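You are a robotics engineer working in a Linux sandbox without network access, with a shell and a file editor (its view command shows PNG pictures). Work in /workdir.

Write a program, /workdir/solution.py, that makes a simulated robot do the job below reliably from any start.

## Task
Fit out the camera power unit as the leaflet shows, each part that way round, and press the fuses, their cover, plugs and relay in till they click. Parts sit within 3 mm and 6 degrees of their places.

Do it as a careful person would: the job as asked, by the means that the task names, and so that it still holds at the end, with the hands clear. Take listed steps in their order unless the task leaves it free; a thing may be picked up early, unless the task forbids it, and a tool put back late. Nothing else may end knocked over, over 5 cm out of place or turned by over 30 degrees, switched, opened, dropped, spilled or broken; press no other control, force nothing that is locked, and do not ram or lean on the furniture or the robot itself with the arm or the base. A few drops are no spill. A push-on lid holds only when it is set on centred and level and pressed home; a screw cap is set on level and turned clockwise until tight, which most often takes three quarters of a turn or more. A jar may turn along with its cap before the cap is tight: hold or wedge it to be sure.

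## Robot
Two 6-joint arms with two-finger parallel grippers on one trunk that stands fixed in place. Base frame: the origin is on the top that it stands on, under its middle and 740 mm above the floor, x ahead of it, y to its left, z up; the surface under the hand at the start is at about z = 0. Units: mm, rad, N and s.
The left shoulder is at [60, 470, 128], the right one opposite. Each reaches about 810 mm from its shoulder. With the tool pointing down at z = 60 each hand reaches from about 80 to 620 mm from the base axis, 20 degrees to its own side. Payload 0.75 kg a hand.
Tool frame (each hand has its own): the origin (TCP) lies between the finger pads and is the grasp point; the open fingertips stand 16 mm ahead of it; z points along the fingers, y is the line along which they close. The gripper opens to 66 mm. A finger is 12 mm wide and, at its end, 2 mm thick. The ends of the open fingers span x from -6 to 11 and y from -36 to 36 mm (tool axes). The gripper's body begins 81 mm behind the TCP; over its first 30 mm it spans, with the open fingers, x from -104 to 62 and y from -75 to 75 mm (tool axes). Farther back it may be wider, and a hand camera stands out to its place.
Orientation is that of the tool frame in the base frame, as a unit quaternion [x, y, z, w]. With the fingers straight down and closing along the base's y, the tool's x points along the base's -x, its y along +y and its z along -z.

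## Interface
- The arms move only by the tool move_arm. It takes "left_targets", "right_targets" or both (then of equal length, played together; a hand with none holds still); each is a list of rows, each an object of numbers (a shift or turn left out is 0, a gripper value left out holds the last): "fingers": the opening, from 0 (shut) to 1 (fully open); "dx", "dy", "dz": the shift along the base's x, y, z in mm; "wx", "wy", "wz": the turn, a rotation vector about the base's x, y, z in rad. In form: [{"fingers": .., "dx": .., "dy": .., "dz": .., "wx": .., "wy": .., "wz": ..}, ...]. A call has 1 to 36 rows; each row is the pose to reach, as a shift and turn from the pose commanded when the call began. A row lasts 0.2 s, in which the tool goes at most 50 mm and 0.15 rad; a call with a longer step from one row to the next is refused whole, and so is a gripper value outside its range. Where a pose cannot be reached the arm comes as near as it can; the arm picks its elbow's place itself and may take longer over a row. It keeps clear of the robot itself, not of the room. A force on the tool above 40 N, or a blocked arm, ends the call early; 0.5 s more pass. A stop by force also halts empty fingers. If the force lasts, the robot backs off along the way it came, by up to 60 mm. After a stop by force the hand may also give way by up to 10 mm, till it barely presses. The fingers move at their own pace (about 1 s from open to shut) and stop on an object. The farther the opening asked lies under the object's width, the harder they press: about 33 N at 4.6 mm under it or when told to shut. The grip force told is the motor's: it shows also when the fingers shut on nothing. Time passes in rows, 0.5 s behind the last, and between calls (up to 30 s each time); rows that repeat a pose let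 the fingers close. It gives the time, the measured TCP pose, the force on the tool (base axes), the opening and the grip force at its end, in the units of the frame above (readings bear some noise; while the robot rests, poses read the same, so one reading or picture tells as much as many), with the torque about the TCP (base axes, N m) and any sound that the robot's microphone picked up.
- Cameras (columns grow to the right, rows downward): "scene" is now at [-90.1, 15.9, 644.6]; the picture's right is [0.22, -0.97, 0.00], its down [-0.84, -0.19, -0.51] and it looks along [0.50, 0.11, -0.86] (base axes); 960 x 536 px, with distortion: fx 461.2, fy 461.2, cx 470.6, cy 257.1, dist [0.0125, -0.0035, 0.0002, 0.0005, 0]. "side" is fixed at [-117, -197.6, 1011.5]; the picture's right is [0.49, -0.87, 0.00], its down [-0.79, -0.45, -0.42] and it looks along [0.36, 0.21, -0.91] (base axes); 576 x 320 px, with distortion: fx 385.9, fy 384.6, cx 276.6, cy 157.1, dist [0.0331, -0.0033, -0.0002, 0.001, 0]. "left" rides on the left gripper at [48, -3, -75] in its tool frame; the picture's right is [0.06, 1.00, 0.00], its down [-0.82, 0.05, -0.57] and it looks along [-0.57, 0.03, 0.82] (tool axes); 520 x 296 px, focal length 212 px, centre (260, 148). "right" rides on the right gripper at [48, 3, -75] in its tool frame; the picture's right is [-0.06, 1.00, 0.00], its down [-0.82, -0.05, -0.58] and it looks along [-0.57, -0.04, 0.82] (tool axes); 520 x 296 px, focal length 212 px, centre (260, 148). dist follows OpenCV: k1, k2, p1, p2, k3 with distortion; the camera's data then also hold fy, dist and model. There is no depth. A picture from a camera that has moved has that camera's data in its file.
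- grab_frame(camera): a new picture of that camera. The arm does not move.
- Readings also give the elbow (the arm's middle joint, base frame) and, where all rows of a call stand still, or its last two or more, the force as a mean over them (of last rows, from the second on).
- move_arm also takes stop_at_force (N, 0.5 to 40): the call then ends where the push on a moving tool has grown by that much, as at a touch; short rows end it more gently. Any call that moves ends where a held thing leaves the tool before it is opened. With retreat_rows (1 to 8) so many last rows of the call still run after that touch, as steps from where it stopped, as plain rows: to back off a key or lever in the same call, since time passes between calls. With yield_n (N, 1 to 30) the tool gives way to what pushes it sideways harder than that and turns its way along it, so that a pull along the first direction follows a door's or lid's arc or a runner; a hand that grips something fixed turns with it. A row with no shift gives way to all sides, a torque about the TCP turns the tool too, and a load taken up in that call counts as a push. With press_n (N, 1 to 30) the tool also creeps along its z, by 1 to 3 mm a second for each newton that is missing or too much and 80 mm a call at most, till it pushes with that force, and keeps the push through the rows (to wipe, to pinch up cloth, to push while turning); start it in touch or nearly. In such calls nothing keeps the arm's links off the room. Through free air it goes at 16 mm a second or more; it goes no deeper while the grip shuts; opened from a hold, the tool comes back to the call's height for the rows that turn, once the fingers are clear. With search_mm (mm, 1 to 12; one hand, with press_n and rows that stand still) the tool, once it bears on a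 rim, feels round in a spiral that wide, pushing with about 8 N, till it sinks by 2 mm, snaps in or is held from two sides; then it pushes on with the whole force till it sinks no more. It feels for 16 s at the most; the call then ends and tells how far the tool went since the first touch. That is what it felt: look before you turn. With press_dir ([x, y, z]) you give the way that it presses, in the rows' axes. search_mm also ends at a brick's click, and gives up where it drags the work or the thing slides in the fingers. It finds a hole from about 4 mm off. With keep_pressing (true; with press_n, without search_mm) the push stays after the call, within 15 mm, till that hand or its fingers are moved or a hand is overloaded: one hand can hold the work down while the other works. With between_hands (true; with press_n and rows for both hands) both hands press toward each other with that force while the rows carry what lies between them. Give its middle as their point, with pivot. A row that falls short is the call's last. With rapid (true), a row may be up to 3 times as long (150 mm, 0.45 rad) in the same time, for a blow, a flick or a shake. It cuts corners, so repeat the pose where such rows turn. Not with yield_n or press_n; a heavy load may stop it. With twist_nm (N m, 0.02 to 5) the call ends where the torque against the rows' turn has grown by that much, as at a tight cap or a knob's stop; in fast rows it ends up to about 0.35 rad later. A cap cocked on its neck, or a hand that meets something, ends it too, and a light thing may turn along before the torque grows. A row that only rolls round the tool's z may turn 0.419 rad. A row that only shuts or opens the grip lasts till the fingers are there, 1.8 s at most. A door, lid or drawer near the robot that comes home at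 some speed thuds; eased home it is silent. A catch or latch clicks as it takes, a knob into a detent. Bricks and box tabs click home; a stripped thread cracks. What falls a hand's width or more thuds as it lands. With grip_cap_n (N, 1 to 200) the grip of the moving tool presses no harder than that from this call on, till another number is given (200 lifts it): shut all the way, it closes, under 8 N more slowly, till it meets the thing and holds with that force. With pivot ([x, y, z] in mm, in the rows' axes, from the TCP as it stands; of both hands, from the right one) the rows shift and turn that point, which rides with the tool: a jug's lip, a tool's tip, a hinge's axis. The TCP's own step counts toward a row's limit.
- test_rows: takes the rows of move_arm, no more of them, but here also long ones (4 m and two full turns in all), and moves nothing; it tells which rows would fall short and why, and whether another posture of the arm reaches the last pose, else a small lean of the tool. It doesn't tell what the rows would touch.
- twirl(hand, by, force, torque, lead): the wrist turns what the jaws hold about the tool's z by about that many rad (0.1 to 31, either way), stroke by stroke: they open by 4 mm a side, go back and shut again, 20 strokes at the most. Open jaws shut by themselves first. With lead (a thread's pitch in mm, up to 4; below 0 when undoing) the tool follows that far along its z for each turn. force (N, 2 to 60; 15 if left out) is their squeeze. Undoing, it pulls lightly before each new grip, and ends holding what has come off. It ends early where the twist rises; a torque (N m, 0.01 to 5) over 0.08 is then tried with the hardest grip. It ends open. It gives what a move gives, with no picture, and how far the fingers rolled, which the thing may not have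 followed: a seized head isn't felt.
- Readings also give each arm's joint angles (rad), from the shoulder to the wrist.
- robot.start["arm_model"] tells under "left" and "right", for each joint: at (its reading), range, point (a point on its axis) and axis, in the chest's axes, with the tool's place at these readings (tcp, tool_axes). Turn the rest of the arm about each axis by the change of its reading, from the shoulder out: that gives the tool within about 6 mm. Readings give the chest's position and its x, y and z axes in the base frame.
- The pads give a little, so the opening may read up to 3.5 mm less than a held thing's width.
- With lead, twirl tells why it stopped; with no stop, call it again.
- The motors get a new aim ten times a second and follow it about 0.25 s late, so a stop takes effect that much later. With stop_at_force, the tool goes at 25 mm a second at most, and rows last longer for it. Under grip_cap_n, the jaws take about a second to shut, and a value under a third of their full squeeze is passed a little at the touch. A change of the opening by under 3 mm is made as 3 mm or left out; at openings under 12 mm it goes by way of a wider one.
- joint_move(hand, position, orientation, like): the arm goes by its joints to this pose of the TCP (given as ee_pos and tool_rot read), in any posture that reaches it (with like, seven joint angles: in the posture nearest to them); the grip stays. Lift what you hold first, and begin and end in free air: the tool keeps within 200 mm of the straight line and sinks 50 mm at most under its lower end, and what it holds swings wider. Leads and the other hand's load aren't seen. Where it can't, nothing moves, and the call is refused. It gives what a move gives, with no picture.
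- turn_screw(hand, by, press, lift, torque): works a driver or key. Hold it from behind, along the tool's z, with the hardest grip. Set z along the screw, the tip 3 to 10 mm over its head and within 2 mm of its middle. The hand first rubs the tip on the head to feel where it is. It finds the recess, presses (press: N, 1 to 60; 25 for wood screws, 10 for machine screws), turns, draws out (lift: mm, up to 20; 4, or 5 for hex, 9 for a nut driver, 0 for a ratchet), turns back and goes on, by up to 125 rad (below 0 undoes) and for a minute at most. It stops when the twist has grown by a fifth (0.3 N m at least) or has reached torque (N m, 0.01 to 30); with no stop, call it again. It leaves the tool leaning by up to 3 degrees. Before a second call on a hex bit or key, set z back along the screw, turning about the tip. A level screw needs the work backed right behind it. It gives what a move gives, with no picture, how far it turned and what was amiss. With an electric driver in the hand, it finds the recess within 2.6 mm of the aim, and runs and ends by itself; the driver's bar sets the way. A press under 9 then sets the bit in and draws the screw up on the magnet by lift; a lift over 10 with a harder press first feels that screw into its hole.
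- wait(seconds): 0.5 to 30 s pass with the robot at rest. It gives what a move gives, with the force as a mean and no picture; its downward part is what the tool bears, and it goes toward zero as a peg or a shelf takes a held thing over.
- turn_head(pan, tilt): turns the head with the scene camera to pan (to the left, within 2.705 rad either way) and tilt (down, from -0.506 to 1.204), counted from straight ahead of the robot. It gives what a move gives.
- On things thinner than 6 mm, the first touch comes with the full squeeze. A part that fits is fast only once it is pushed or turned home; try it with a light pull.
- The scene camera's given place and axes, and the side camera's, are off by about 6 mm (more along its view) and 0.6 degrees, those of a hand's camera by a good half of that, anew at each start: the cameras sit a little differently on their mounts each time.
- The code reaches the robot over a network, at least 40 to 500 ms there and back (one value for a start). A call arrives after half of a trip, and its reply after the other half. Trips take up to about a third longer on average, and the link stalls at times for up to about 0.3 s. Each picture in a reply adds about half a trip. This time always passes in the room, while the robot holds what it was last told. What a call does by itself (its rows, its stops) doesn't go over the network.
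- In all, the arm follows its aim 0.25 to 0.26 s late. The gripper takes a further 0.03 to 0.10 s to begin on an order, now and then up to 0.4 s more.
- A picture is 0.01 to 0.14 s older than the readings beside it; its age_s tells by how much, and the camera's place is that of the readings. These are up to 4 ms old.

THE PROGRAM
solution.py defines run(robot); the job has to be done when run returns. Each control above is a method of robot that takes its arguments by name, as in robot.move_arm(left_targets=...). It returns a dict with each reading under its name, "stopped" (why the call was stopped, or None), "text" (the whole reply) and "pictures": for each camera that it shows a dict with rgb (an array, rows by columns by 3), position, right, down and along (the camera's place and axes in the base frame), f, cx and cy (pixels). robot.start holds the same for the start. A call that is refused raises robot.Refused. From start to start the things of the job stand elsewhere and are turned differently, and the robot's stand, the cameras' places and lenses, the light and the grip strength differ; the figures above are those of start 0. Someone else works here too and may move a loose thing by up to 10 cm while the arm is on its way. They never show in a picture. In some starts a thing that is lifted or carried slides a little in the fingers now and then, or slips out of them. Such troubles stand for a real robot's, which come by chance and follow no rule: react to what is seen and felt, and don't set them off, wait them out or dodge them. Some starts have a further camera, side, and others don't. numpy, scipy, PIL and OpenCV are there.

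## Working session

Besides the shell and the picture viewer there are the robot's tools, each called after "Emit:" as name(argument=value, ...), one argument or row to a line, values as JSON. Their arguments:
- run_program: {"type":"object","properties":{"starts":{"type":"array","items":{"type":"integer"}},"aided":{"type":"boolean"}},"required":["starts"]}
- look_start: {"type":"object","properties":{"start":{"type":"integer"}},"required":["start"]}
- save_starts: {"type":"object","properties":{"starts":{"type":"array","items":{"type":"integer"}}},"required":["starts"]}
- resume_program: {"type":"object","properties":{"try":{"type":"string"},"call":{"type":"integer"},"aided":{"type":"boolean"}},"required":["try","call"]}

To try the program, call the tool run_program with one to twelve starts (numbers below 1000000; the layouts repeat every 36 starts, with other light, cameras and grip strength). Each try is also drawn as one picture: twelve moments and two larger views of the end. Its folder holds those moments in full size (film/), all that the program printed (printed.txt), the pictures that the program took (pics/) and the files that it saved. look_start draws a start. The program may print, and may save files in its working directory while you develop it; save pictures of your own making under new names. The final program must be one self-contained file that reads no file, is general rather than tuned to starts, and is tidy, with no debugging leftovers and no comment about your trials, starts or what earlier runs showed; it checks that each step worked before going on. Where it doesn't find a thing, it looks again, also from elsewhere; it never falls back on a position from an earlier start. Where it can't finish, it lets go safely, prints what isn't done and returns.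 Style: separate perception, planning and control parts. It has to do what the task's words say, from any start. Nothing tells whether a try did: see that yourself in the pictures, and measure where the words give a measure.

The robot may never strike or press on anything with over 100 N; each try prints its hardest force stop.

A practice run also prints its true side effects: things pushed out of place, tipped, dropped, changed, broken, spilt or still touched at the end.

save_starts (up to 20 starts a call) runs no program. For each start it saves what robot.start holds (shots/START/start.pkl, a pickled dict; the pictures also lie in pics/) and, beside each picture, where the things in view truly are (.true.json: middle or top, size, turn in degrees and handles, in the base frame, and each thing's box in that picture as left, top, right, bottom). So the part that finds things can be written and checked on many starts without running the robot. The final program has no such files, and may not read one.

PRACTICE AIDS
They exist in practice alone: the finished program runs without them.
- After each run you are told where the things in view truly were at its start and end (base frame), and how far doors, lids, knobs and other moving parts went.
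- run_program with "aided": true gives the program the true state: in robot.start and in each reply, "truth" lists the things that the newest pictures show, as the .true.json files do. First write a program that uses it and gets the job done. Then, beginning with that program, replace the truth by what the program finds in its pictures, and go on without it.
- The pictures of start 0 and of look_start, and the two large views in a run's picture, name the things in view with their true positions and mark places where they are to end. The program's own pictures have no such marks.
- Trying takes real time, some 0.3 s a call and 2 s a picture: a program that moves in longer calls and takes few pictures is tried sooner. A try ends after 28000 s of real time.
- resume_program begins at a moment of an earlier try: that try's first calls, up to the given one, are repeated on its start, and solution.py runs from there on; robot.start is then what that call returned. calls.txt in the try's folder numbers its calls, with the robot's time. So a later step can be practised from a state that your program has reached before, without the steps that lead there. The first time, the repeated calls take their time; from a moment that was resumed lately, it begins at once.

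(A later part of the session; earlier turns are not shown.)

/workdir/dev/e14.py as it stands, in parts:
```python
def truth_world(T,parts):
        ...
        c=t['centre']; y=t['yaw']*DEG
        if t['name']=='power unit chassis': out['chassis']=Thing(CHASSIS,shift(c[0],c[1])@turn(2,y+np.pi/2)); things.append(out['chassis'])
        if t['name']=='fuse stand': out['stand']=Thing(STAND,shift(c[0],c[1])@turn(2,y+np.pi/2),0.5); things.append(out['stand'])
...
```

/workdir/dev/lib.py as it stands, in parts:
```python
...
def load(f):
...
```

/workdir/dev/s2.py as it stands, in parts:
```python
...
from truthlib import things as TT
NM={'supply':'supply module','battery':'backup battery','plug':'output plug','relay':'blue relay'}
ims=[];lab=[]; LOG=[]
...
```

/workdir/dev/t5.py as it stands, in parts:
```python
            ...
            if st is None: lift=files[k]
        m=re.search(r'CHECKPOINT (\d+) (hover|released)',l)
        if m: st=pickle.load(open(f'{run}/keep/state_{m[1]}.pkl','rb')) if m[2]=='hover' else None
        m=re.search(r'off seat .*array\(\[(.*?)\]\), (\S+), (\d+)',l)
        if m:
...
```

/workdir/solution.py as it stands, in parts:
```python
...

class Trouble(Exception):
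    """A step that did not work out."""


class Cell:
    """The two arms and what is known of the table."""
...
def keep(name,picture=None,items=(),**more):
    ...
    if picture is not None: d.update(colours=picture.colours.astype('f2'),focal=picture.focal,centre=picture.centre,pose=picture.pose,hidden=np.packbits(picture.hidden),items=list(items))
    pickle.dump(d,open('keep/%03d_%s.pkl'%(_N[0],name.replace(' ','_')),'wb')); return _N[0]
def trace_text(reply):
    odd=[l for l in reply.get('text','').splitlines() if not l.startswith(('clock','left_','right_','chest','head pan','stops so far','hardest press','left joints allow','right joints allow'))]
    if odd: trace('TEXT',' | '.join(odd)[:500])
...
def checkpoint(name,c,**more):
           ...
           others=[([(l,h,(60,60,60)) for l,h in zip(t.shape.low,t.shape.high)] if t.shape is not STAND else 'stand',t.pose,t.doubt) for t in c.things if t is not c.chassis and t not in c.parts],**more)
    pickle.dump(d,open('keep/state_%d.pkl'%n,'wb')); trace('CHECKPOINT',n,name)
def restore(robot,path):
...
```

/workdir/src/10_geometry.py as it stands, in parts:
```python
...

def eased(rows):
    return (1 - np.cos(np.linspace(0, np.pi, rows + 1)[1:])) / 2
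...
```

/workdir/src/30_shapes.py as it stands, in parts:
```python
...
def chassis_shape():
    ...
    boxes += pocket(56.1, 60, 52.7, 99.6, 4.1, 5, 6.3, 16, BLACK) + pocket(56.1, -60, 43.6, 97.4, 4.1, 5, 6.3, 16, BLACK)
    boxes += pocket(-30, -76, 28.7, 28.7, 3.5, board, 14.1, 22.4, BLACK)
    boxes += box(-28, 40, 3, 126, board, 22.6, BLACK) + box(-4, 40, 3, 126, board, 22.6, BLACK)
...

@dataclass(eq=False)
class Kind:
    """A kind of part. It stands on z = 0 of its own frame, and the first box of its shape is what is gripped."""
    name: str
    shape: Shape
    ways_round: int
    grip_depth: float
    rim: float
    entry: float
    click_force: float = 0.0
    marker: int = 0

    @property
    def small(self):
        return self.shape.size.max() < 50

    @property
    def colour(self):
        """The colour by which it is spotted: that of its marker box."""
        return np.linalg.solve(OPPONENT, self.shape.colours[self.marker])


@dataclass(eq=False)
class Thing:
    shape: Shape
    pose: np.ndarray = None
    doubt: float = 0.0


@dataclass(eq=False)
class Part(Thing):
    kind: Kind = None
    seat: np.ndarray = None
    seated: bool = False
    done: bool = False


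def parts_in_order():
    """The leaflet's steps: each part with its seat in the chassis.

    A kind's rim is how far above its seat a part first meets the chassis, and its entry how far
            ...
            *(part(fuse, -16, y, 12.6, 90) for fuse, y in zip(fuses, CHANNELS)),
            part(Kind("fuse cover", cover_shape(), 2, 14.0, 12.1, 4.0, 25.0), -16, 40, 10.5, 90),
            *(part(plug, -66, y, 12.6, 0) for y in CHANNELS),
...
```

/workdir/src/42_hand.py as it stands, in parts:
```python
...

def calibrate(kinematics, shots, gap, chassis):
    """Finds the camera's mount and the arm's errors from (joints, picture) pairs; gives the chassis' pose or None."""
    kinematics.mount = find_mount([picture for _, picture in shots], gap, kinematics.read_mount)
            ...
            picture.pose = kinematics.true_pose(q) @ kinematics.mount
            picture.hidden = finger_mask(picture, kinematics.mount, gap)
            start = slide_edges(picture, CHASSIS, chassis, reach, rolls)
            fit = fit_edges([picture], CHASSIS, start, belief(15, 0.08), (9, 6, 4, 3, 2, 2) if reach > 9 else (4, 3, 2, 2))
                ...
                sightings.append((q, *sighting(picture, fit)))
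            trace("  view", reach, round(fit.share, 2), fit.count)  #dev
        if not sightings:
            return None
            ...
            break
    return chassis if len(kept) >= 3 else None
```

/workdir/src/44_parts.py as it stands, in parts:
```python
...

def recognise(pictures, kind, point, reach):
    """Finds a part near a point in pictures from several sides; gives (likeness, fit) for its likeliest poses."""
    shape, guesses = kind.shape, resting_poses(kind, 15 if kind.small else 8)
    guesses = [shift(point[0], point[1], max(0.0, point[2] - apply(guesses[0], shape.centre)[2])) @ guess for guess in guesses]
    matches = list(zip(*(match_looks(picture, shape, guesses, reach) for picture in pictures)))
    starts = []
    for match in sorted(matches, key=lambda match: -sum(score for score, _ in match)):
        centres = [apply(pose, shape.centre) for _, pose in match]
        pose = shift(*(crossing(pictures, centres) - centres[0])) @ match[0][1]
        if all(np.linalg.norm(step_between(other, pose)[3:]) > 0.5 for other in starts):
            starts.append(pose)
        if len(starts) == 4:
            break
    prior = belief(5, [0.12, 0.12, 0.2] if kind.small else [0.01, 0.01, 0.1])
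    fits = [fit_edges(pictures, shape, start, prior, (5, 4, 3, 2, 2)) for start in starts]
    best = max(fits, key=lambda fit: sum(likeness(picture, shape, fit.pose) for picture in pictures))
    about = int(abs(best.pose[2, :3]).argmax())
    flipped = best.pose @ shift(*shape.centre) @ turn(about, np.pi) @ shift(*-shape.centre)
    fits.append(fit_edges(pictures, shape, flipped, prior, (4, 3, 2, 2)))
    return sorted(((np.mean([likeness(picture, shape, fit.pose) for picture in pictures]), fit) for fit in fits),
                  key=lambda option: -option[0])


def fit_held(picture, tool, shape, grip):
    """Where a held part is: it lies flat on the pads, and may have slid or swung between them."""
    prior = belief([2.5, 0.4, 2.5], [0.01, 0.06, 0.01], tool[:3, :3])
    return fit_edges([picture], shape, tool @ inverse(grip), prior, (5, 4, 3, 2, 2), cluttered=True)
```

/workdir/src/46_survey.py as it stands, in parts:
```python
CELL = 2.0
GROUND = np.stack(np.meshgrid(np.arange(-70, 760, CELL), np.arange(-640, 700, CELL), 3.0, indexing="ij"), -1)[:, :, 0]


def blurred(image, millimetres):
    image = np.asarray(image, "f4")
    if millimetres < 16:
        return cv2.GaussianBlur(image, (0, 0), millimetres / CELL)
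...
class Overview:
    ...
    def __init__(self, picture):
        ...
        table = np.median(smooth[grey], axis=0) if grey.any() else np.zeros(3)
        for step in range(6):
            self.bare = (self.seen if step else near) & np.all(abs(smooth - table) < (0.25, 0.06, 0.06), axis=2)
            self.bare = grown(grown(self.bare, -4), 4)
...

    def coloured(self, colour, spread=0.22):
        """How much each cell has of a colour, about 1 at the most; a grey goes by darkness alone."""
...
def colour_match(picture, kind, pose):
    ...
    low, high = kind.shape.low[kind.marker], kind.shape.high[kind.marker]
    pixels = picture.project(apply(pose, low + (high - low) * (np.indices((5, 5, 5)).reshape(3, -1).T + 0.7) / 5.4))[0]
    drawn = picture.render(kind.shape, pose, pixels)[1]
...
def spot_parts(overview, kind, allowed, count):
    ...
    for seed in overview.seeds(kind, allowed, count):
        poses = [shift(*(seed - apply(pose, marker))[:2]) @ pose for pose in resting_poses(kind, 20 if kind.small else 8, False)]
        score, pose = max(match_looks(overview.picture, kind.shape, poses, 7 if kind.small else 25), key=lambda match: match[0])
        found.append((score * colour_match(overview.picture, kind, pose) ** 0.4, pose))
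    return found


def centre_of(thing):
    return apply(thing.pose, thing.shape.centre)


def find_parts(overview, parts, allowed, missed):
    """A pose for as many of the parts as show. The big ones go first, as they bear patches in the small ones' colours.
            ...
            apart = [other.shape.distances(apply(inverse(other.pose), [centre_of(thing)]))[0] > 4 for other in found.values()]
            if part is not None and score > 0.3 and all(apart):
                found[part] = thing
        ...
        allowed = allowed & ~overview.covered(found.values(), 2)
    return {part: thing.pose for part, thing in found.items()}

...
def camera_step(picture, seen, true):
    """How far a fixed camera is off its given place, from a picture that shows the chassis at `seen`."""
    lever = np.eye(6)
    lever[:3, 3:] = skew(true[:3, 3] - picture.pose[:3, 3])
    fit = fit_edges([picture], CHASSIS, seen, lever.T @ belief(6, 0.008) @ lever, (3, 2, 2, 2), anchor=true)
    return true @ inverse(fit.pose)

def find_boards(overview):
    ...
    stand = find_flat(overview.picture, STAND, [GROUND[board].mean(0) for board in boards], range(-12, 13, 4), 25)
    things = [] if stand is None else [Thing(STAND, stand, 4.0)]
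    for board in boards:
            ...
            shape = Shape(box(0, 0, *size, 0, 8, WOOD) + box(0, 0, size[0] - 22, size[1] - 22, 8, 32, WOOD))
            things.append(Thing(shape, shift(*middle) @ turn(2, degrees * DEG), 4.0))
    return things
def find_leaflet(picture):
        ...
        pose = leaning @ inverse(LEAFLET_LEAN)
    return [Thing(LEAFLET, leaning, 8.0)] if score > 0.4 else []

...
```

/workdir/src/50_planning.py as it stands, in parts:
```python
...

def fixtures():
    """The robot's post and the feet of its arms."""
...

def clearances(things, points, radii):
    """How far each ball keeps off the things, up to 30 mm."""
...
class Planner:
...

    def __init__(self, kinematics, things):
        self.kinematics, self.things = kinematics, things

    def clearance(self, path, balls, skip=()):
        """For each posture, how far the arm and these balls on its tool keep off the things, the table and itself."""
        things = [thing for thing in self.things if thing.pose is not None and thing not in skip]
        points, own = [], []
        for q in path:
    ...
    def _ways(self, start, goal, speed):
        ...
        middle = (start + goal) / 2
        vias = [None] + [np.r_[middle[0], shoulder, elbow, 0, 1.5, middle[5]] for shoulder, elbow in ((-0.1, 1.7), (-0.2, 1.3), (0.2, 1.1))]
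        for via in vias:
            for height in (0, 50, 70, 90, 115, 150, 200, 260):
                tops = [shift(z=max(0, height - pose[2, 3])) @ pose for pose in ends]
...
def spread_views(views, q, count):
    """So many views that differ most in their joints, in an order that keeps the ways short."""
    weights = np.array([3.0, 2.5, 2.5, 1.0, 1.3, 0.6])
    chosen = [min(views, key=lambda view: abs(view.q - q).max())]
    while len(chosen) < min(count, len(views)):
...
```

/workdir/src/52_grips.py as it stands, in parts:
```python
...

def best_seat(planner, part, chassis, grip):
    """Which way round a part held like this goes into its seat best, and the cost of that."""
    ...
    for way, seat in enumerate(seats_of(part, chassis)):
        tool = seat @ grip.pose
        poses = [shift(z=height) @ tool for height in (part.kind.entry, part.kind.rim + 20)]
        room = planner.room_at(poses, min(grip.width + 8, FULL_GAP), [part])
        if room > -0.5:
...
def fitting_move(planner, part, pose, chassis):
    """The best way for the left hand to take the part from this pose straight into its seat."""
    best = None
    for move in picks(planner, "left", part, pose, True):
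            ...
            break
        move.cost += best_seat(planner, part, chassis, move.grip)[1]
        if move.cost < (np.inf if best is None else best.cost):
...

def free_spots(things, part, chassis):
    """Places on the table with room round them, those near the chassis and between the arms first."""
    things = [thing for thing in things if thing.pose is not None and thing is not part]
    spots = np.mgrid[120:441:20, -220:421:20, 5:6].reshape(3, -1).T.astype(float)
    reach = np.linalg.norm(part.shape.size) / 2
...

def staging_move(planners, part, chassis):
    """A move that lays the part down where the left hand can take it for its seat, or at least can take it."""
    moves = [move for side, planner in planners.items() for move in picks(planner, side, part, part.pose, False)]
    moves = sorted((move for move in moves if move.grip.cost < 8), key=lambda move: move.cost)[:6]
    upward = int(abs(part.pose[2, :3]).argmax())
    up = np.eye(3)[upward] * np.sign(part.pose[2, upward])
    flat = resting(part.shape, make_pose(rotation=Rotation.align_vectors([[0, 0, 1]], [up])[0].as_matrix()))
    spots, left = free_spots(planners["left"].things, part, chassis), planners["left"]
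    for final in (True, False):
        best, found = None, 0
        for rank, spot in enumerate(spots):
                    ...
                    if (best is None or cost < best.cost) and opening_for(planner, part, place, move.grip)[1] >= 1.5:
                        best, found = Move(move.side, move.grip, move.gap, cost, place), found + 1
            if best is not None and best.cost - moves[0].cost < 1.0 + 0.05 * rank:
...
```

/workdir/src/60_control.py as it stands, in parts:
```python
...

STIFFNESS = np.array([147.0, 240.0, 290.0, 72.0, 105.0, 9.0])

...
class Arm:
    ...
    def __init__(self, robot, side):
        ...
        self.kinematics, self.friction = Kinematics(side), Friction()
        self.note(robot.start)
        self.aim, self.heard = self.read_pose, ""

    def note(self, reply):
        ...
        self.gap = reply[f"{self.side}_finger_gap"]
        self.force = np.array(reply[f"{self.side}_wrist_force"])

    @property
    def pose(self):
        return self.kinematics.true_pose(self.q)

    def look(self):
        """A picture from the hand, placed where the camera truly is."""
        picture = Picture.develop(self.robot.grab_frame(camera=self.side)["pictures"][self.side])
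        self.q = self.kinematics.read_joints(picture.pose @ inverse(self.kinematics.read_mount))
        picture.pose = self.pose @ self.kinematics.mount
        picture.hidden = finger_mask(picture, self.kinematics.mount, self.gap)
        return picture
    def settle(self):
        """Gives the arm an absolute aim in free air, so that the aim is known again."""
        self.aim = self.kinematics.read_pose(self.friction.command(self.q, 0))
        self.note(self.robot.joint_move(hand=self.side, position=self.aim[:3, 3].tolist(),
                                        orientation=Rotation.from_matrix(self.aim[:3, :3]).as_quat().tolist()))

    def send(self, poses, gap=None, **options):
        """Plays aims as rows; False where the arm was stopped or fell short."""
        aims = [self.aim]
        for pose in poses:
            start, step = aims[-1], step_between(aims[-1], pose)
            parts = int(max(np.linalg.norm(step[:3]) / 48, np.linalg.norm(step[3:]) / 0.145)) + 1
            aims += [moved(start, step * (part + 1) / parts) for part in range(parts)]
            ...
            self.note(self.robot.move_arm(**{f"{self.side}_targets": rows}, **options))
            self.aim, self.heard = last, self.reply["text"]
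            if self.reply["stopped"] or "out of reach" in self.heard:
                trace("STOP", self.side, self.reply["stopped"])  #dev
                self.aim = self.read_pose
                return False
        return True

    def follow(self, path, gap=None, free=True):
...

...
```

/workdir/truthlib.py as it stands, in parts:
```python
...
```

```bash
cd /workdir && python3 - <<'E'
s=open('src/46_survey.py').read()
s=s.replace('''        for step in range(6):
            self.bare = (self.seen if step else near) & np.all(''','''        grain = blurred(abs(tone[..., 0] - blurred(tone[..., 0], 4.0)), 3.0)
        even = self.seen & (grain < 0.012 + 2.5 * np.median(grain[grey if grey.any() else ...]))
        for step in range(6):
            self.bare = (even if step else even & near) & np.all(''')
s=s.replace('''    def coloured(self''','''    def filled(self, shape, pose):
        """The share of a thing's place where something other than the bare table shows."""
        points = apply(pose, shape.low[0] + (shape.high[0] - shape.low[0]) * INSIDE)
        cells = (self.picture.point_at(self.picture.project(points)[0], GROUND[0, 0, 2]) - GROUND[0, 0])[:, 1::-1] / CELL
        return 1 - self.picture.sample(cells, self.bare.astype("f4")).mean()

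    def coloured(self''')
s=s.replace("apply(pose, low + (high - low) * (np.indices((5, 5, 5)).reshape(3, -1).T + 0.7) / 5.4)","apply(pose, low + (high - low) * INSIDE)")
s=s.replace('''

def blurred(''','''INSIDE = (np.indices((5, 5, 5)).reshape(3, -1).T + 0.7) / 5.4


def blurred(''',1).replace('[:, :, 0]\nINSIDE','[:, :, 0]\nINSIDE')
a=s.index("        poses = [shift(*(seed - apply(pose, marker))"); b=s.index("        found.append((score * colour_match")
s=s[:a]+'''        poses = [shift(*(seed - apply(pose, marker))[:2]) @ pose for pose in resting_poses(kind, 20 if kind.small else 8, False)]
        for reach in (7,) if kind.small else (45, 15):
            matches = match_looks(overview.picture, kind.shape, poses, reach)
            score, pose = max(((score * overview.filled(kind.shape, pose) ** 0.5, pose) for score, pose in matches),
                              key=lambda match: match[0])
            poses = [pose @ turn(2, yaw * DEG) for yaw in range(-9, 10, 3)]
'''+s[b:]
open('src/46_survey.py','w').write(s)
E
head -8 src/46_survey.py; python3 dev/s2.py 0 1 2 5 9 11 3 4 6 7 8 10
```

```text
CELL = 2.0
GROUND = np.stack(np.meshgrid(np.arange(-70, 760, CELL), np.arange(-640, 700, CELL), 3.0, indexing="ij"), -1)[:, :, 0]
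INSIDE = (np.indices((5, 5, 5)).reshape(3, -1).T + 0.7) / 5.4


def blurred(image, millimetres):
0 2.3 5.4 12 fus 92/2 bat 90/0 sup 63/1 plu 95/1 plu 93/0 plu 92/0 pur 91/2 red 91/1 rel 87/1 plu 84/0 ora 76/1 pin 41/6 [[9.0, -1.0, -1]]
1 2.3 5.1 12 fus 90/0 bat 78/1 sup 73/2 plu 95/1 rel 93/0 plu 89/1 plu 88/0 plu 85/1 pur 84/1 red 83/0 ora 75/7 pin 46/8 []
2 2.2 5.2 12 fus 89/1 sup 69/1 bat 68/1 plu 93/0 rel 92/0 plu 86/1 plu 85/0 plu 84/0 red 76/1 pur 73/9 ora 66/1 pin 49/2 []
5 2.2 5.6 12 bat 86/1 sup 77/2 fus 74/2 plu 93/1 plu 93/1 plu 93/0 red 90/1 rel 89/2 plu 83/1 ora 79/0 pur 76/5 pin 52/3 []
9 2.3 5.3 12 bat 90/2 fus 87/2 sup 69/2 plu 94/0 plu 93/1 rel 92/1 plu 91/0 red 91/0 plu 89/1 ora 88/0 pur 86/0 pin 74/0 [[6.0, 2.0, -1]]
11 2.3 5.0 12 bat 87/1 fus 81/2 sup 39/1 rel 93/0 plu 93/0 plu 91/0 plu 89/1 red 88/1 plu 85/0 pur 83/1 pin 76/2 ora 63/4 [[6.0, 6.0, 0]]
3 2.3 5.3 12 fus 88/1 bat 83/2 sup 65/3 rel 94/1 plu 93/0 plu 92/1 plu 90/1 pur 90/1 plu 80/1 red 76/0 ora 64/1 pin 57/0 [[6.0, 5.0, 0]]
4 2.3 5.7 12 fus 88/4 bat 86/2 sup 83/4 plu 94/0 pur 91/0 red 90/1 plu 90/0 plu 90/1 ora 88/1 rel 86/1 plu 86/1 pin 81/5 [[9.0, 6.0, -1]]
6 2.3 5.6 12 fus 84/4 sup 77/1 bat 69/3 plu 93/0 plu 92/1 red 91/1 plu 91/1 pur 89/1 ora 88/1 plu 86/1 rel 86/1 pin 78/0 []
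7 2.4 5.5 12 fus 89/0 bat 84/1 sup 63/2 plu 94/1 rel 93/0 red 92/0 plu 92/1 plu 92/1 pur 87/0 ora 81/1 pin 78/6 plu 67/4 []
8 2.4 5.9 12 fus 87/3 bat 86/4 sup 78/1 plu 94/1 plu 93/1 plu 92/1 plu 92/1 red 91/1 ora 90/0 rel 90/1 pur 90/0 pin 80/6 []
10 2.3 5.3 12 bat 93/0 fus 85/1 sup 83/2 plu 95/2 rel 93/1 plu 93/1 plu 92/1 pur 86/0 ora 86/0 plu 80/1 red 74/1 pin 64/0 [[5.0, 3.0, 0]]
```

```bash
cd /workdir && sed -n 1,200p dev/e13.py | grep -v "^def truth_world" | tail -32; cat dev/t6.py; grep -h TEXT runs/01[5-8]*/trace.txt | cut -c16- | sed 's/[0-9.-]\+/N/g' | sort | uniq -c | sort -rn | head -20
```

```text
    t=min(ts,key=lambda t:np.linalg.norm(np.array(t['centre'])-want)); return (np.array(t['centre'])-want).round(1),t['yaw'],t['tilt']
D=np.array([1,1,1,57,57,57])
W=np.array([1,1,.4,50,50,50])
def ease(a,goal,ways,rows=2,small=0.002):
    wanted=step_between(a.pose,goal)*W; J=a.kinematics.jacobian(a.q)*W[:,None]; free=np.ones(6,bool)
    for _ in range(4):
        dq=np.zeros(6); dq[free]=np.linalg.lstsq(J[:,free],wanted,rcond=None)[0]
        sb=(dq*ways<0)&(abs(dq)<small)
        if not sb.any(): break
        free&=~sb
    back=dq*ways<0; c0=a.kinematics.read_joints(a.aim); q0=a.q
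    c=np.where(back,a.friction.command(a.q+dq,np.sign(dq)),c0+dq)
    a.send([a.kinematics.read_pose(c0+(c-c0)*s) for s in ([.5,1,1] if rows==2 else [.25,.5,.75,1,1])])
    ways[back]*=-1; LOG.append((dq,a.q-q0,back,rows)); return ways
LOG=[]
def run(robot):
    c,d=restore(robot,STATE); a=c.arms['left']; rng=np.random.default_rng(0); E={}
    for k in range(18):
        base=shift(247+rng.uniform(-20,70),rng.uniform(60,200),60)@turn(2,rng.choice([0,np.pi/2,np.pi,-np.pi/2]))@turn(1,rng.choice([0,40])*DEG)@DOWN
        try: c.travel('left',shift(z=12)@base)
        except Trouble: continue
        goal=shift(*rng.normal(0,1.5,2))@base; q0=a.q; a.move(shift(z=8)@goal,4); e=[step_between(shift(z=8)@goal,a.pose)]
        ways=np.sign(a.kinematics.read_joints(a.aim)-a.q+a.friction.sag(a.q)); mode=k%3
        goal=shift(*rng.normal(0,.4,2))@goal
        for h in (6,4,2,-1):
            if mode==0: a.move(shift(z=h)@goal,4)
            else: ways=ease(a,shift(z=h)@goal,ways,2 if mode==1 else 4)
            e.append(step_between(shift(z=h)@goal,a.pose))
        E.setdefault(mode,[]).append(e)
    for m,e in E.items(): e=np.array(e); trace(m,len(e),'lat',np.sqrt((e[:,:,:2]**2).sum(2).mean(0)),'z',np.sqrt((e[:,:,2]**2).mean(0)),'rot',57*np.sqrt((e[:,:,3:]**2).sum(2).mean(0)))
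    pickle.dump(LOG,open('log.pkl','wb'))
STATE='/workdir/runs/015_start0/keep/state_117.pkl'
from lib import *
S=shapes(); data=pickle.load(open('dev/t5.pkl','rb'))
def about(sh,T,tool,sx,sz,sa):
    c=apply(T,(sh.low[0]+sh.high[0])/2); L=np.eye(6); L[:3,3:]=-skew(c-T[:3,3]); return L.T@belief([sx,.4,sz],[.01,sa,.01],tool[:3,:3])@L
def meth(p,tool,sh,held,sig,sa,mode):
    T=tool@inverse(held); pr=about(sh,T,tool,sig,sig,sa)
    if mode==0: return T
    f=fit_edges([p],sh,T,pr,(5,4,3,2),edges_in_clutter)
    if mode==2: f=fit_edges([p],sh,f.pose,pr,(2,2,1.5),edges_as_seen,T)
    return f.pose
for label,sig,sa,mode,lift in [('kin',1,1,0,0),('clutter',2.5,.06,1,0),('clutter tight',1,.02,1,0),('seen',2.5,.06,2,0),('seen tight',1,.02,2,0),('lift',2.5,.04,2,1),('lift tight',1,.02,2,1),('lift+',1,.02,2,2)]:
    E={}
    for o in data:
        d=load(o['f']); sh=S[o['name']]; held=o['held']
        if lift: l=load(o['lift']); held=inverse(meth(l['p'],l['tool'],sh,held,sig,sa,mode))@l['tool']
        T=meth(d['p'],d['tool'],sh,held,sig/(2 if lift else 1),sa,mode*(lift!=1))
        E.setdefault(o['name'].split()[-1],[]).append(apply(T,sh.centre)-o['true'])
    print('%14s'%label,*['| %s %d %s %s'%(k,len(v),np.mean(v,0).round(1),np.std(v,0).round(1)) for k,v in E.items()])
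ims=[];lab=[]
for o in data:
    if 'fuse' not in o['name'].split()[-1]: continue
    d=load(o['f']); sh=S[o['name']]; T0=d['tool']@inverse(o['held']); T=meth(d['p'],d['tool'],sh,o['held'],2.5,.06,2)
    e=apply(T,sh.centre)-o['true']; lab.append('%s %s t%d/%d'%(o['f'].split('/')[1][-1]+o['f'].split('/')[-1][:3],e.round(1)[1:],o['tilt'],np.arccos(T[2,2])/DEG))
    ims.append(zoomed(d['p'],apply(T,sh.centre),36,[(sh,T)],120))
mont(ims,6,1,False,labels=lab)
      8 the left tool went since the first touch: [N, N, N] | stopped in row N (left hand): it sank and bears again, or is held from two sides; the commanded pose is now the measured one
      4 taken
      4 heard: snap
      3 the left upper arm leant on something, up to N N
      3 stopped in row N (right hand): the force on the tool passed its limit at N N (the readings are from after the stop); the commanded pose is now the measured one
      2 stopped in row N (left hand): the force on the tool passed its limit at N N (the readings are from after the stop); the commanded pose is now the measured one
      1 heard: pop
```

```bash
cd /workdir && sed -n '/^def run/,$p' dev/e11.py; sed -n '/^def run/,$p' dev/e12.py | head -30
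```

```text
def run(robot):
    c=aided_start(Counted(robot)); c.calibrate('left')
    for i in (2,3,6,7,8,11):
        try: c.fit(c.parts[i])
        except Trouble as e: trace('TROUBLE',e)
def run(robot):
    c,d=restore(robot,STATE); press2(c,c.parts[d['index']],d['seat'])
STATE='/workdir/runs/015_start0/keep/state_117.pkl'
```

```bash
cd /workdir && sed -n '/^D=np/,/^def run/p' dev/e12.py; grep -h "stopped in row" -B3 runs/01[5-8]*/trace.txt | grep -B3 "passed its limit" | cut -c1-170 | head -24
```

```text
D=np.array([1,1,1,57,57,57])
def press2(c,part,seat,gap=8):
    arm,planner=c.arms['left'],c.planners['left']
    top=shift(z=part.shape.size[2]); tools=[top@turn(2,yaw)@DOWN@shift(*-TIP) for yaw in (0,np.pi)]
    tool=min(tools,key=lambda t:strain(planner.posture(c.chassis.pose@seat@t))+0.2*abs(planner.kinematics.true_joints(c.chassis.pose@seat@t)-arm.q).max())
    c.travel('left',shift(z=18)@c.chassis.pose@seat@tool,40)
    target=c.inspect(arm,part,seat); arm.set_gap(gap)
    for h in (12,8,4,1): arm.move(shift(z=h)@target@tool,4,free=h>5); trace('  at',h,step_between(target@tool,arm.pose)*D,arm.force,arm.gap,truth_of(c,part))
    q=arm.kinematics.true_joints(target@tool)
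    for F in (4,8,12,16,20,24,28):
        aim=arm.pushing(q,np.array([0,0,-F],float),TIP); ok=arm.send([moved(arm.aim,step_between(arm.aim,aim)*s) for s in (.5,1,1,1)])
        trace('  push',F,step_between(target@tool,arm.pose)*D,arm.force,truth_of(c,part))
        if 'snap' in arm.heard or not ok: break
    p=arm.look(); keep('pressed',p,[('chassis',c.sight_chassis(p))])
    arm.move(shift(z=18)@target@tool,6,free=False); arm.set_gap(40); c.inspect(arm,part,seat); trace(truth_of(c,part))
def run(robot):
 154   13   push 11 [-0.47 -1.07  4.53 -0.21  0.02 -0.28] [-2.8  2.9 24.1] (array([0. , 0. , 2.9]), -90.0, 1)
 155   13   push 15 [-0.49 -0.97  4.54 -0.2  -0.04 -0.13] [-0.2 -1.7 26.6] (array([0. , 0. , 2.9]), -90.0, 1)
 157   13   push 19 [-0.47 -0.97  4.43 -0.21  0.01 -0.28] [-3.3  2.  31.7] (array([0. , 0. , 2.9]), -90.0, 1)
 158   13 TEXT stopped in row 4 (left hand): the force on the tool passed its limit at 42 N (the readings are from after the stop); the commanded pose is now the measured
 158   13 STOP left stopped in row 4 (left hand): the force on the tool passed its limit at 42 N (the readings are from after the stop); the commanded pose is now the mea
--
 221   22   push 11 [ 0.13 -1.46  4.67 -0.41 -0.5  -0.51] [-0.5 -1.7 23. ] (array([0. , 0. , 1.9]), -90.0, 1)
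 223   22   push 15 [ 0.14 -1.46  4.57 -0.41 -0.5  -0.51] [ 1.7 -5.7 26.7] (array([0. , 0. , 1.9]), -90.0, 1)
 225   22   push 19 [ 0.19 -1.48  4.46 -0.46 -0.54 -0.62] [  4.3 -11.1  33.2] (array([0. , 0. , 1.9]), -91.0, 1)
 226   22 TEXT stopped in row 4 (left hand): the force on the tool passed its limit at 40 N (the readings are from after the stop); the commanded pose is now the measured
 226   22 STOP left stopped in row 4 (left hand): the force on the tool passed its limit at 40 N (the readings are from after the stop); the commanded pose is now the mea
--
 280   25 located plug left [np.float64(0.82), np.float64(0.43), np.float64(0.43), np.float64(0.41), np.float64(0.26)] 1.0 77 [ 151.66 -179.59    7.38] [-1.   -0.03  0.05
 280   26 pick plug right cost 0.0 gap 29.5 depth 10.5 [ 0.01 -0.06 -1.  ]
 287   26   above 0.09 2 [ 0.54  0.81 -0.03 -0.    0.01  0.12] 0.04
 289   26 TEXT stopped in row 4 (right hand): the force on the tool passed its limit at 51 N (the readings are from after the stop); the commanded pose is now the measure
 289   26 STOP right stopped in row 4 (right hand): the force on the tool passed its limit at 51 N (the readings are from after the stop); the commanded pose is now the m
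--
 368   61 pick plug right cost 0.0 gap 29.5 depth 10.5 [ 0.15 -0.04 -0.99]
 374   61   above 0.13 5 [ 1.57 -1.09 -0.03 -0.02 -0.01 -0.15] 0.15
 377   61   down [-0.56  3.53 21.48  1.71 -0.53  0.07] [-4.9 -0.8 38.9]
 378   61 TEXT stopped in row 1 (right hand): the force on the tool passed its limit at 43 N (the readings are from after the stop); the commanded pose is now the measure
 378   61 STOP right stopped in row 1 (right hand): the force on the tool passed its limit at 43 N (the readings are from after the stop); the commanded pose is now the m
--
```

```bash
cd /workdir && python3 - <<'E'
s=open('src/10_geometry.py').read()
s=s.replace('''def eased(rows):''','''def held_at(information, lever):
    """The information about a pose, given that about a point which lies at this lever from its origin."""
    carry = np.eye(6)
    carry[:3, 3:] = -skew(lever)
    return carry.T @ information @ carry


def eased(rows):''')
open('src/10_geometry.py','w').write(s)

s=open('src/30_shapes.py').read()
a=s.index('@dataclass(eq=False)\nclass Kind')
s=s[:a]+'''@dataclass(eq=False)
class Kind:
    """A kind of part. It stands on z = 0 of its own frame, and the first box of its shape is what is gripped.

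    Its rim is how far above its seat it first meets the chassis, and its entry how far above its seat it
    may be let go. It is spotted by the colour of its marker box, and measured by its fine shape.
    """
    name: str
    shape: Shape
    ways_round: int
    grip_depth: float
    rim: float
    entry: float
    clicks: bool = True
    marker: int = 0
    fine: Shape = None

    def __post_init__(self):
        self.fine = self.fine or self.shape
        self.small = self.shape.size.max() < 50
        self.colour = np.linalg.solve(OPPONENT, self.shape.colours[self.marker])


@dataclass(eq=False)
class Thing:
    shape: Shape
    pose: np.ndarray = None
    doubt: float = 0.0

    @property
    def centre(self):
        return apply(self.pose, self.shape.centre)


@dataclass(eq=False)
class Part(Thing):
    kind: Kind = None
    seat: np.ndarray = None
    seated: bool = False
    done: bool = False
    last_seen: np.ndarray = None


def parts_in_order():
    """The leaflet's steps: each part with its seat in the chassis."""
    def part(kind, x, y, z, degrees):
        return Part(kind.shape, kind=kind, seat=shift(x, y, z) @ turn(2, degrees * DEG))

    supply = Kind("supply", supply_shape(False), 1, 18.0, 10.0, 0.0, False, 2, supply_shape(True))
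    plug = Kind("plug", plug_shape(), 2, 10.5, 7.5, 3.0)
    fuses = [Kind(f"{name} fuse", fuse_shape(colour), 2, 7.0, 10.0, 2.0) for name, colour in FUSE_COLOURS.items()]
    return [part(supply, 56.1, 60, 6, 90),
            part(Kind("battery", battery_shape(), 1, 22.0, 10.0, 0.0, False), 56.1, -60, 6, -90),
            *(part(fuse, -16, y, 12.6, 90) for fuse, y in zip(fuses, CHANNELS)),
            part(Kind("fuse cover", cover_shape(), 2, 14.0, 12.1, 3.0), -16, 40, 10.5, 90),
            *(part(plug, -66, y, 12.6, 0) for y in CHANNELS),
            part(Kind("relay", relay_shape(), 4, 18.0, 9.4, 3.0), -30, -76, 13.0, 0)]


def fixtures():
    """The robot's post and the feet of its arms."""
    post = Shape(box(0, 0, 94, 56, 0, 45, BLACK) + box(0, 0, 56, 94, 0, 45, BLACK) + box(0, 0, 78, 78, 0, 60, BLACK)
                 + box(0, 0, 56, 56, 60, 110, BLACK) + box(-18, 0, 76, 44, 110, 200, BLACK) + box(-55, 0, 90, 44, 200, 340, BLACK))
    foot = Shape(box(0, 0, 205, 100, 0, 22, BLACK) + box(0, 0, 100, 205, 0, 22, BLACK) + box(0, 0, 160, 160, 0, 22, BLACK)
                 + box(-30, 0, 180, 110, 22, 85, BLACK))
    return [Thing(post, np.eye(4), 3.0), Thing(foot, shift(60, 470), 3.0), Thing(foot, shift(60, -470), 3.0)]
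'''
s=s.replace("pocket(-30, -76, 28.7, 28.7, 3.5, board, 14.1, 22.4, BLACK)","pocket(-30, -76, 28.7, 28.7, 3.5, board, 13.0, 22.4, BLACK)")
open('src/30_shapes.py','w').write(s)

s=open('src/50_planning.py').read()
a=s.index('def fixtures():'); b=s.index('def clearances(')
s=s[:a]+s[b:]
s=s.replace('''    def __init__(self, kinematics, things):
        self.kinematics, self.things = kinematics, things
''','''    def __init__(self, kinematics, scene):
        self.kinematics, self.scene = kinematics, scene
''')
s=s.replace("things = [thing for thing in self.things if thing.pose is not None and thing not in skip]\n        points, own","things = self.scene.things(skip)\n        points, own")
s=s.replace("        things = [thing for thing in self.things if thing.pose is not None and thing not in skip]\n        found = []","        things, found = self.scene.things(skip), []")
s=s.replace('''        vias = [None] + [np.r_[middle[0], shoulder, elbow, 0, 1.5, middle[5]] for shoulder, elbow in ((-0.1, 1.7), (-0.2, 1.3), (0.2, 1.1))]
        for via in vias:
''','''        vias = [np.r_[middle[0] + aside, shoulder, elbow, 0, 1.5, middle[5]]
                for aside in (0, -0.35, 0.35) for shoulder, elbow in ((-0.1, 1.7), (-0.2, 1.3), (0.2, 1.1))]
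        for via in [None] + vias:
''')
open('src/50_planning.py','w').write(s)

s=open('src/52_grips.py').read()
s=s.replace('''def free_spots(things, part, chassis):
    """Places on the table with room round them, those near the chassis and between the arms first."""
    things = [thing for thing in things if thing.pose is not None and thing is not part]
''','''def free_spots(things, part, chassis):
    """Places on the table with room round them, those near the chassis and between the arms first."""
''').replace('free_spots(planners["left"].things, part, chassis)','free_spots(planners["left"].scene.things([part]), part, chassis)')
s=s.replace('''def staging_move(planners, part, chassis):
    """A move that lays the part down where the left hand can take it for its seat, or at least can take it."""
    moves = [move for side, planner in planners.items() for move in picks(planner, side, part, part.pose, False)]
''','''def staging_move(planners, sides, part, chassis):
    """A move that lays the part down where the left hand can take it for its seat, or at least can take it."""
    moves = [move for side in sides for move in picks(planners[side], side, part, part.pose, False)]
''')
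s=s.replace('''    upward = int(abs(part.pose[2, :3]).argmax())
    up = np.eye(3)[upward] * np.sign(part.pose[2, upward])
    flat =''','''    if not moves:
        return None
    upward = int(abs(part.pose[2, :3]).argmax())
    up = np.eye(3)[upward] * np.sign(part.pose[2, upward])
    flat =''').replace("best, found = None, 0","best = None").replace("best, found = Move(move.side, move.grip, move.gap, cost, place), found + 1","best = Move(move.side, move.grip, move.gap, cost, place)")
s=s.replace('''def best_seat(planner, part, chassis, grip):''','''def best_seat(planner, part, chassis, held, width):''').replace("tool = seat @ grip.pose\n        poses","tool = seat @ held\n        poses").replace("min(grip.width + 8, FULL_GAP), [part])","min(width + 8, FULL_GAP), [part])").replace("best_seat(planner, part, chassis, move.grip)[1]","best_seat(planner, part, chassis, move.grip.pose, move.grip.width)[1]")
s+='''

def next_move(planners, sides, part, chassis):
    """The part's next handling by one of these hands: straight into its seat if that is easy, else by way of the table."""
    move = fitting_move(planners["left"], part, part.pose, chassis) if "left" in sides else None
    if move is None or move.cost > 3:
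        return staging_move(planners, sides, part, chassis) or move
    return move


def pressing_tool(planner, part, seat, q):
    """The tool's pose in the part's frame, and its opening, with both fingertips side by side on the part's top."""
    lengthwise = turn(2, 0.0 if part.shape.size[1] >= part.shape.size[0] else np.pi / 2)
    gap = min(0.45 * part.shape.size[:2].max(), 50.0)

    def cost(tool):
        joints = planner.posture(seat @ tool)
        if joints is None:
            return np.inf
        return strain(joints) + 0.2 * abs(joints - q).max() + max(0, 3 - planner.room_at([seat @ tool], gap, [part]))

    return min((shift(z=part.shape.size[2]) @ lengthwise @ turn(2, yaw) @ DOWN @ shift(*-TIP) for yaw in (0, np.pi)), key=cost), gap
'''
open('src/52_grips.py','w').write(s)

s=open('src/42_hand.py').read()
s=s.replace('''def calibrate(kinematics, shots, gap, chassis):
    """Finds the camera's mount and the arm's errors from (joints, picture) pairs; gives the chassis' pose or None."""''','''def calibrate(kinematics, shots, gap, chassis, covering):
    """Finds the camera's mount and the arm's errors from (joints, picture) pairs; gives the chassis' pose or None."""''')
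s=s.replace("picture.hidden = finger_mask(picture, kinematics.mount, gap)\n            start","picture.hidden = finger_mask(picture, kinematics.mount, gap) | picture.mask_of(covering, 3 + reach // 6)\n            start")
s=s.replace("return chassis if len(kept) >= 3 else None","return chassis if len(kept) >= max(3, 0.65 * len(shots)) else None")
s=s.replace('''            trace("  view", reach, round(fit.share, 2), fit.count)  #dev\n''','')
open('src/42_hand.py','w').write(s)

s=open('src/44_parts.py').read()
a=s.index('def fit_held(')
s=s[:a]+'''def fit_closely(picture, shape, pose, shifts, turns, axes=np.eye(3)):
    """A fit of a part in front of other things, near a pose whose body is known to these deviations."""
    prior = held_at(belief(shifts, turns, axes), pose[:3, :3] @ (shape.low[0] + shape.high[0]) / 2)
    fit = fit_edges([picture], shape, pose, prior, (5, 4, 3, 2), edges_in_clutter)
    return fit_edges([picture], shape, fit.pose, prior, (2, 2), edges_as_seen, pose)


def evidence(picture, shape, pose):
    """How clearly the picture has the thing's edges at this pose, from -1 to 1."""
    each = edge_evidence(picture, shape, pose)
    return float(each.sum() / (len(each) + 5))


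def fit_held(picture, tool, shape, held, doubt):
    """Where a held part is: it lies flat on the pads, and may have slid or swung between them."""
    return fit_closely(picture, shape, tool @ inverse(held), [doubt, 0.4, doubt], [0.01, 0.02, 0.01], tool[:3, :3])
'''
open('src/44_parts.py','w').write(s)

s=open('src/46_survey.py').read()
s=s.replace('''def centre_of(thing):
    return apply(thing.pose, thing.shape.centre)


''','').replace("centre_of(thing)","thing.centre")
s=s.replace("def find_parts(overview, parts, allowed, missed):","def find_parts(overview, parts, allowed, missed, least):").replace("score > 0.3 and all(apart)","score > least and all(apart)")
s=s.replace('''                trace("  spotted", kind.name, score, thing.centre.round())  #dev\n''','''                thing.score = score  #dev\n''')
s=s.replace('''    return {part: thing.pose for part, thing in found.items()}''','''    trace("  spotted", *["%s %d (%d %d)" % (p.kind.name[:4], 100 * t.score, *t.centre[:2]) for p, t in found.items()])  #dev
    return {part: thing.pose for part, thing in found.items()}''')
s=s.replace('''    lever = np.eye(6)
    lever[:3, 3:] = skew(true[:3, 3] - picture.pose[:3, 3])
    fit = fit_edges([picture], CHASSIS, seen, lever.T @ belief(6, 0.008) @ lever, (3, 2, 2, 2), anchor=true)
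    return true @ inverse(fit.pose)''','''    prior = held_at(belief(6, 0.008), picture.pose[:3, 3] - true[:3, 3])
    return true @ inverse(fit_edges([picture], CHASSIS, seen, prior, (3, 2, 2, 2), anchor=true).pose)''')
s=s.replace("Thing(STAND, stand, 4.0)","Thing(STAND, stand, 2.0)").replace("turn(2, degrees * DEG), 4.0)","turn(2, degrees * DEG), 2.0)").replace("Thing(LEAFLET, leaning, 8.0)","Thing(LEAFLET, leaning, 6.0)")
open('src/46_survey.py','w').write(s)

s=open('src/60_control.py').read()
s=s.replace('''STIFFNESS = np''','''class Trouble(Exception):
    """A step that did not work out."""


STIFFNESS = np''')
s=s.replace('''        self.note(robot.start)
        self.aim, self.heard = self.read_pose, ""
''','''        self.sounds = []
        self.note(robot.start)
        self.aim = self.read_pose
''')
s=s.replace('''        self.force = np.array(reply[f"{self.side}_wrist_force"])
''','''        self.force = np.array(reply[f"{self.side}_wrist_force"])
        self.listen(reply)

    def listen(self, reply):
        for line in reply.get("text", "").splitlines():
            if line.startswith("heard"):
                self.sounds += line.replace(",", " ").split()[1:]
''')
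s=s.replace('''        picture = Picture.develop(self.robot.grab_frame(camera=self.side)["pictures"][self.side])
''','''        reply = self.robot.grab_frame(camera=self.side)
        self.listen(reply)
        picture = Picture.develop(reply["pictures"][self.side])
''')
s=s.replace('''    def look(self):
        """A picture from the hand, placed where the camera truly is."""''','''    def look(self, gap=None):
        """A picture from the hand, placed where the camera truly is, with the fingers hidden."""''').replace("self.kinematics.mount, self.gap)","self.kinematics.mount, gap or self.gap)")
a=s.index("        self.aim = self.kinematics.read_pose(self.friction.command(self.q, 0))"); b=s.index("    def send(")
s=s[:a]+'''        aim = self.kinematics.read_pose(self.friction.command(self.q, 0))
        try:
            self.note(self.robot.joint_move(hand=self.side, position=aim[:3, 3].tolist(),
                                            orientation=Rotation.from_matrix(aim[:3, :3]).as_quat().tolist()))
        except self.robot.Refused as refusal:
            trace("REFUSED", refusal)  #dev
            return
        self.aim, self.sure = aim, not self.reply["stopped"]

'''+s[b:]
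s=s.replace("        self.aim = self.read_pose\n\n    def note","        self.aim, self.sure = self.read_pose, False\n\n    def note")
s=s.replace('''            self.aim, self.heard = last, self.reply["text"]
            if self.reply["stopped"] or "out of reach" in self.heard:
                trace("STOP", self.side, self.reply["stopped"])  #dev
                self.aim = self.read_pose
                return False''','''            self.aim = last
            if self.reply["stopped"] or "out of reach" in self.reply["text"]:
                self.aim, self.sure = self.read_pose, False
                return False''')
s=s.replace("        if done and free:\n","        if done and free and self.sure:\n")
a=s.index("    def pushing(")
s=s[:a]+'''    def push(self, pose, force):
        """Bears down with the fingertips, with about this force once the tool has come to the pose."""
        q = self.kinematics.true_joints(pose)
        torques = self.kinematics.jacobian(q).T @ np.r_[0, 0, -force, np.cross(pose[:3, :3] @ TIP, [0, 0, -force])] / 1000
        aim = self.kinematics.read_pose(self.friction.command(q, np.clip(torques / 0.5, -1, 1)) + torques / STIFFNESS)
        return self.send([moved(self.aim, step_between(self.aim, aim) * share) for share in (0.5, 1, 1, 1)])

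    def feel_in(self, force):
        """Feels round in a small spiral, with the held part on a rim, till the part sinks."""
        self.send([self.aim] * 2, press_n=force, search_mm=4, press_dir=[0, 0, -1])
        self.aim, self.sure = self.read_pose, False

    def set_gap(self, gap):
        return self.send([self.aim], gap)

    def rise(self, height, speed=8.0):
        """Goes straight up, out of touch with anything."""
        self.move(shift(z=height) @ self.pose, speed, free=False)
        if not self.sure:
            self.settle()


@dataclass
class Hold:
    """A part in a hand. `grasp` is the tool's pose in the part's frame when it was lifted, and `tool` as last seen."""
    arm: Arm
    part: Part
    grip: Grip
    origin: np.ndarray
    grasp: np.ndarray
    tool: np.ndarray

    @property
    def pose(self):
        return self.arm.pose @ inverse(self.tool)

    def firm(self):
        return abs(self.arm.gap + 1.5 - self.grip.width) < 3.5


class Cell:
    """Both arms, moved among what is known of the table. One works while the other waits at its side."""

    def __init__(self, robot, scene):
        self.robot, self.scene = robot, scene
        self.arms = {side: Arm(robot, side) for side in ("left", "right")}
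        self.planners = {side: Planner(arm.kinematics, scene) for side, arm in self.arms.items()}
        self.calibrated, self.parked = set(), set()

    def travel(self, side, pose, gap=None, hold=None):
        self.park("right" if side == "left" else "left")
        self.parked.discard(side)
        self._go(self.arms[side], pose, gap, hold)

    def park(self, side):
        if side not in self.parked:
            self._go(self.arms[side], shift(300, 470 if side == "left" else -470, 250) @ DOWN, FULL_GAP)
            self.parked.add(side)

    def _go(self, arm, pose, gap, hold=None):
        balls, skip, speed = hand_balls(max(arm.gap, gap or 0)), [], 34.0
        if hold is not None:
            balls, skip, speed = np.vstack([balls, load_balls(hold.part.shape, hold.tool)]), [hold.part], 24.0
        if not arm.sure:
            arm.settle()
        for margin in (12.0, 5.0) if arm.side in self.calibrated else (28.0, 14.0):
            path = self.planners[arm.side].route(arm.q, pose, balls, margin, speed, skip)
            if path is not None:
                if not arm.follow(path, gap):
                    raise Trouble("the arm was stopped on its way")
                return
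        raise Trouble("the arm has no free way")

    def survey(self, pan=0.1):
        """Takes a picture of the whole table from the head, with both arms out of the way."""
        for side in self.arms:
            self.park(side)
        self.robot.turn_head(pan=pan, tilt=0.98)
        self.scene.update(Picture.develop(self.robot.grab_frame(camera="scene")["pictures"]["scene"]))

    def view(self, side, point, distance, earlier=(), skip=()):
        """A picture of a point from the hand, if possible from another side than the earlier pictures."""
        views = [view for farther in (0, 35) for view in self.planners[side].views(point, distance + farther, skip=skip)]
        views = views or self.planners[side].views(point, distance + 70, (-25, 0, 25, 45), 8.0, skip)
        view = best_view(views, self.arms[side].q, [unit(picture.pose[:3, 3] - point) for picture in earlier])
        if view is None:
            raise Trouble("the hand's camera can't get a view")
        self.travel(side, view.pose, FULL_GAP)
        return self.arms[side].look()

    def calibrate(self, side):
        """Learns where a hand truly is, from pictures of the chassis; the left hand's findings set the frame."""
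        if side in self.calibrated:
            return
        arm, chassis = self.arms[side], self.scene.chassis.pose
        views = [view for target in apply(chassis, [[-40, 60, 15], [-40, -60, 15], [30, 0, 15]]) for distance in (165, 230)
                 for view in self.planners[side].views(target, distance, (-25, 0, 25, 45), 24) if view.blocked > -4]
        shots = []
        for view in spread_views(views, arm.q, 10):
            self.travel(side, view.pose, FULL_GAP)
            picture = arm.look()
            shots.append((arm.q, picture))
        found = shots and calibrate(arm.kinematics, shots, arm.gap, chassis, self.scene.seated())
        if not shots or found is None or np.linalg.norm((found - chassis)[:3, 3]) > 40:
            arm.kinematics.errors = Kinematics.USUAL_ERRORS
            for q, picture in shots: keep("cal " + side, picture, [("chassis", found)], q=q)  #dev
            raise Trouble("the hand's camera does not find the chassis")
        trace("calibrated", side, step_between(chassis, found))  #dev
        if side == "left":
            self.scene.anchor(found)
        else:
            arm.kinematics.move_foot(chassis @ inverse(found))
        self.calibrated.add(side)
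'''
open('src/60_control.py','w').write(s)
s=open('src/20_kinematics.py').read()
s=s.rstrip()+'''

    def move_foot(self, change):
        self.errors = np.r_[self.errors[:16], step_between(self.foot, change @ moved(self.foot, self.errors[16:]))]
'''
open('src/20_kinematics.py','w').write(s)
s=open('src/50_planning.py').read()
s=s.replace('''    weights = np.array([3.0, 2.5, 2.5, 1.0, 1.3, 0.6])
''','''    if not views:
        return []
    weights = np.array([3.0, 2.5, 2.5, 1.0, 1.3, 0.6])
''')
open('src/50_planning.py','w').write(s)
E
cat > src/48_scene.py <<'E'


class Scene:
    """What is known of the table."""

    def __init__(self):
        self.parts, self.chassis, self.fixtures = parts_in_order(), Thing(CHASSIS), fixtures()
        self.scenery, self.clutter, self.missed = [], [], []
        self.camera_step, self.picture, self.first_tones = np.eye(4), None, None

    def things(self, skip=()):
        everything = self.fixtures + [self.chassis] + self.scenery + self.parts + self.clutter
        return [thing for thing in everything if thing.pose is not None and thing not in skip]

    def seated(self):
        return [part for part in self.parts if part.seated]

    def stand(self):
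        return [thing for thing in self.scenery if thing.shape is STAND]

    def place_chassis(self, pose):
        for part in self.seated():
            part.pose = pose @ inverse(self.chassis.pose) @ part.pose
        self.chassis.pose = pose

    def anchor(self, chassis):
        """Sets the head's camera right by the chassis' true pose, and reads its last picture again."""
        self.camera_step = camera_step(self.picture, self.chassis.pose, chassis)
        self.chassis.pose, self.first_tones = chassis, None
        self.update(self.picture)

    def open_cells(self, overview, skip=()):
        """The cells where a loose part may show."""
        known = [thing for thing in self.things(skip) if thing not in self.clutter + self.stand()]
        return ~overview.covered(known, 1) & (GROUND[..., 1] > -430) & (GROUND[..., 0] < 640)

    def update(self, picture):
        """Takes in a picture from the head."""
        picture.pose = self.camera_step @ picture.pose
        self.picture, overview = picture, Overview(picture.without(self.fixtures))
        keep("survey", picture)  #dev
        self._follow_chassis(overview)
        self.scenery = find_boards(overview) + find_leaflet(picture) + find_wall(overview)
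        self.first_tones = overview.tone if self.first_tones is None else self.first_tones
        changed = grown(np.linalg.norm(blurred(overview.tone - self.first_tones, 3.0), axis=2) > 0.15, 6)
        loose = [part for part in self.parts if not part.seated]
        allowed = self.open_cells(overview, loose) | (changed & self.open_cells(overview, loose + [self.chassis]))
        found = find_parts(overview, loose, allowed, self.missed, 0.3)
        for part in loose:
            part.pose, part.doubt = found.get(part), 2.0
        self.clutter = find_clutter(overview, self.things(self.clutter))

    def _follow_chassis(self, overview):
        if self.chassis.pose is not None:
            fit = fit_edges([overview.picture.without(self.seated())], CHASSIS, self.chassis.pose, LEVEL, (3, 2, 2))
            trace("  chassis from the head", fit.share, fit.count, step_between(self.chassis.pose, fit.pose) * D)  #dev
            if fit.share > 0.6:
                return self.place_chassis(fit.pose)
        found = find_chassis(overview)
        if found is not None:
            self.place_chassis(found)

    def sight_chassis(self, picture):
        """Measures the chassis in a picture from the hand; False if it doesn't show where it was thought to be."""
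        picture = picture.without([part for part in self.parts if part.pose is not None])
        fit = fit_edges([picture], CHASSIS, self.chassis.pose, belief(4, 0.01), (6, 4, 3, 2, 2))
        if fit.share < 0.6:
            fit = fit_edges([picture], CHASSIS, slide_edges(picture, CHASSIS, self.chassis.pose, 30), belief(6, 0.03), (8, 6, 4, 3, 2, 2))
        trace("    chassis", fit.share, fit.count, step_between(self.chassis.pose, fit.pose) * D)  #dev
        if fit.share < 0.6 or fit.count < 25:
            return False
        self.place_chassis(fit.pose)
        return True

    def sight_neighbours(self, pictures, part):
        """Measures the stand and the chassis anew where the part lies close to them."""
        others = [other for other in self.parts if other.pose is not None]
        for thing in self.stand() + [self.chassis]:
            if thing.shape.distances(apply(inverse(thing.pose), [part.centre]))[0] < part.shape.size.max() / 2 + 30:
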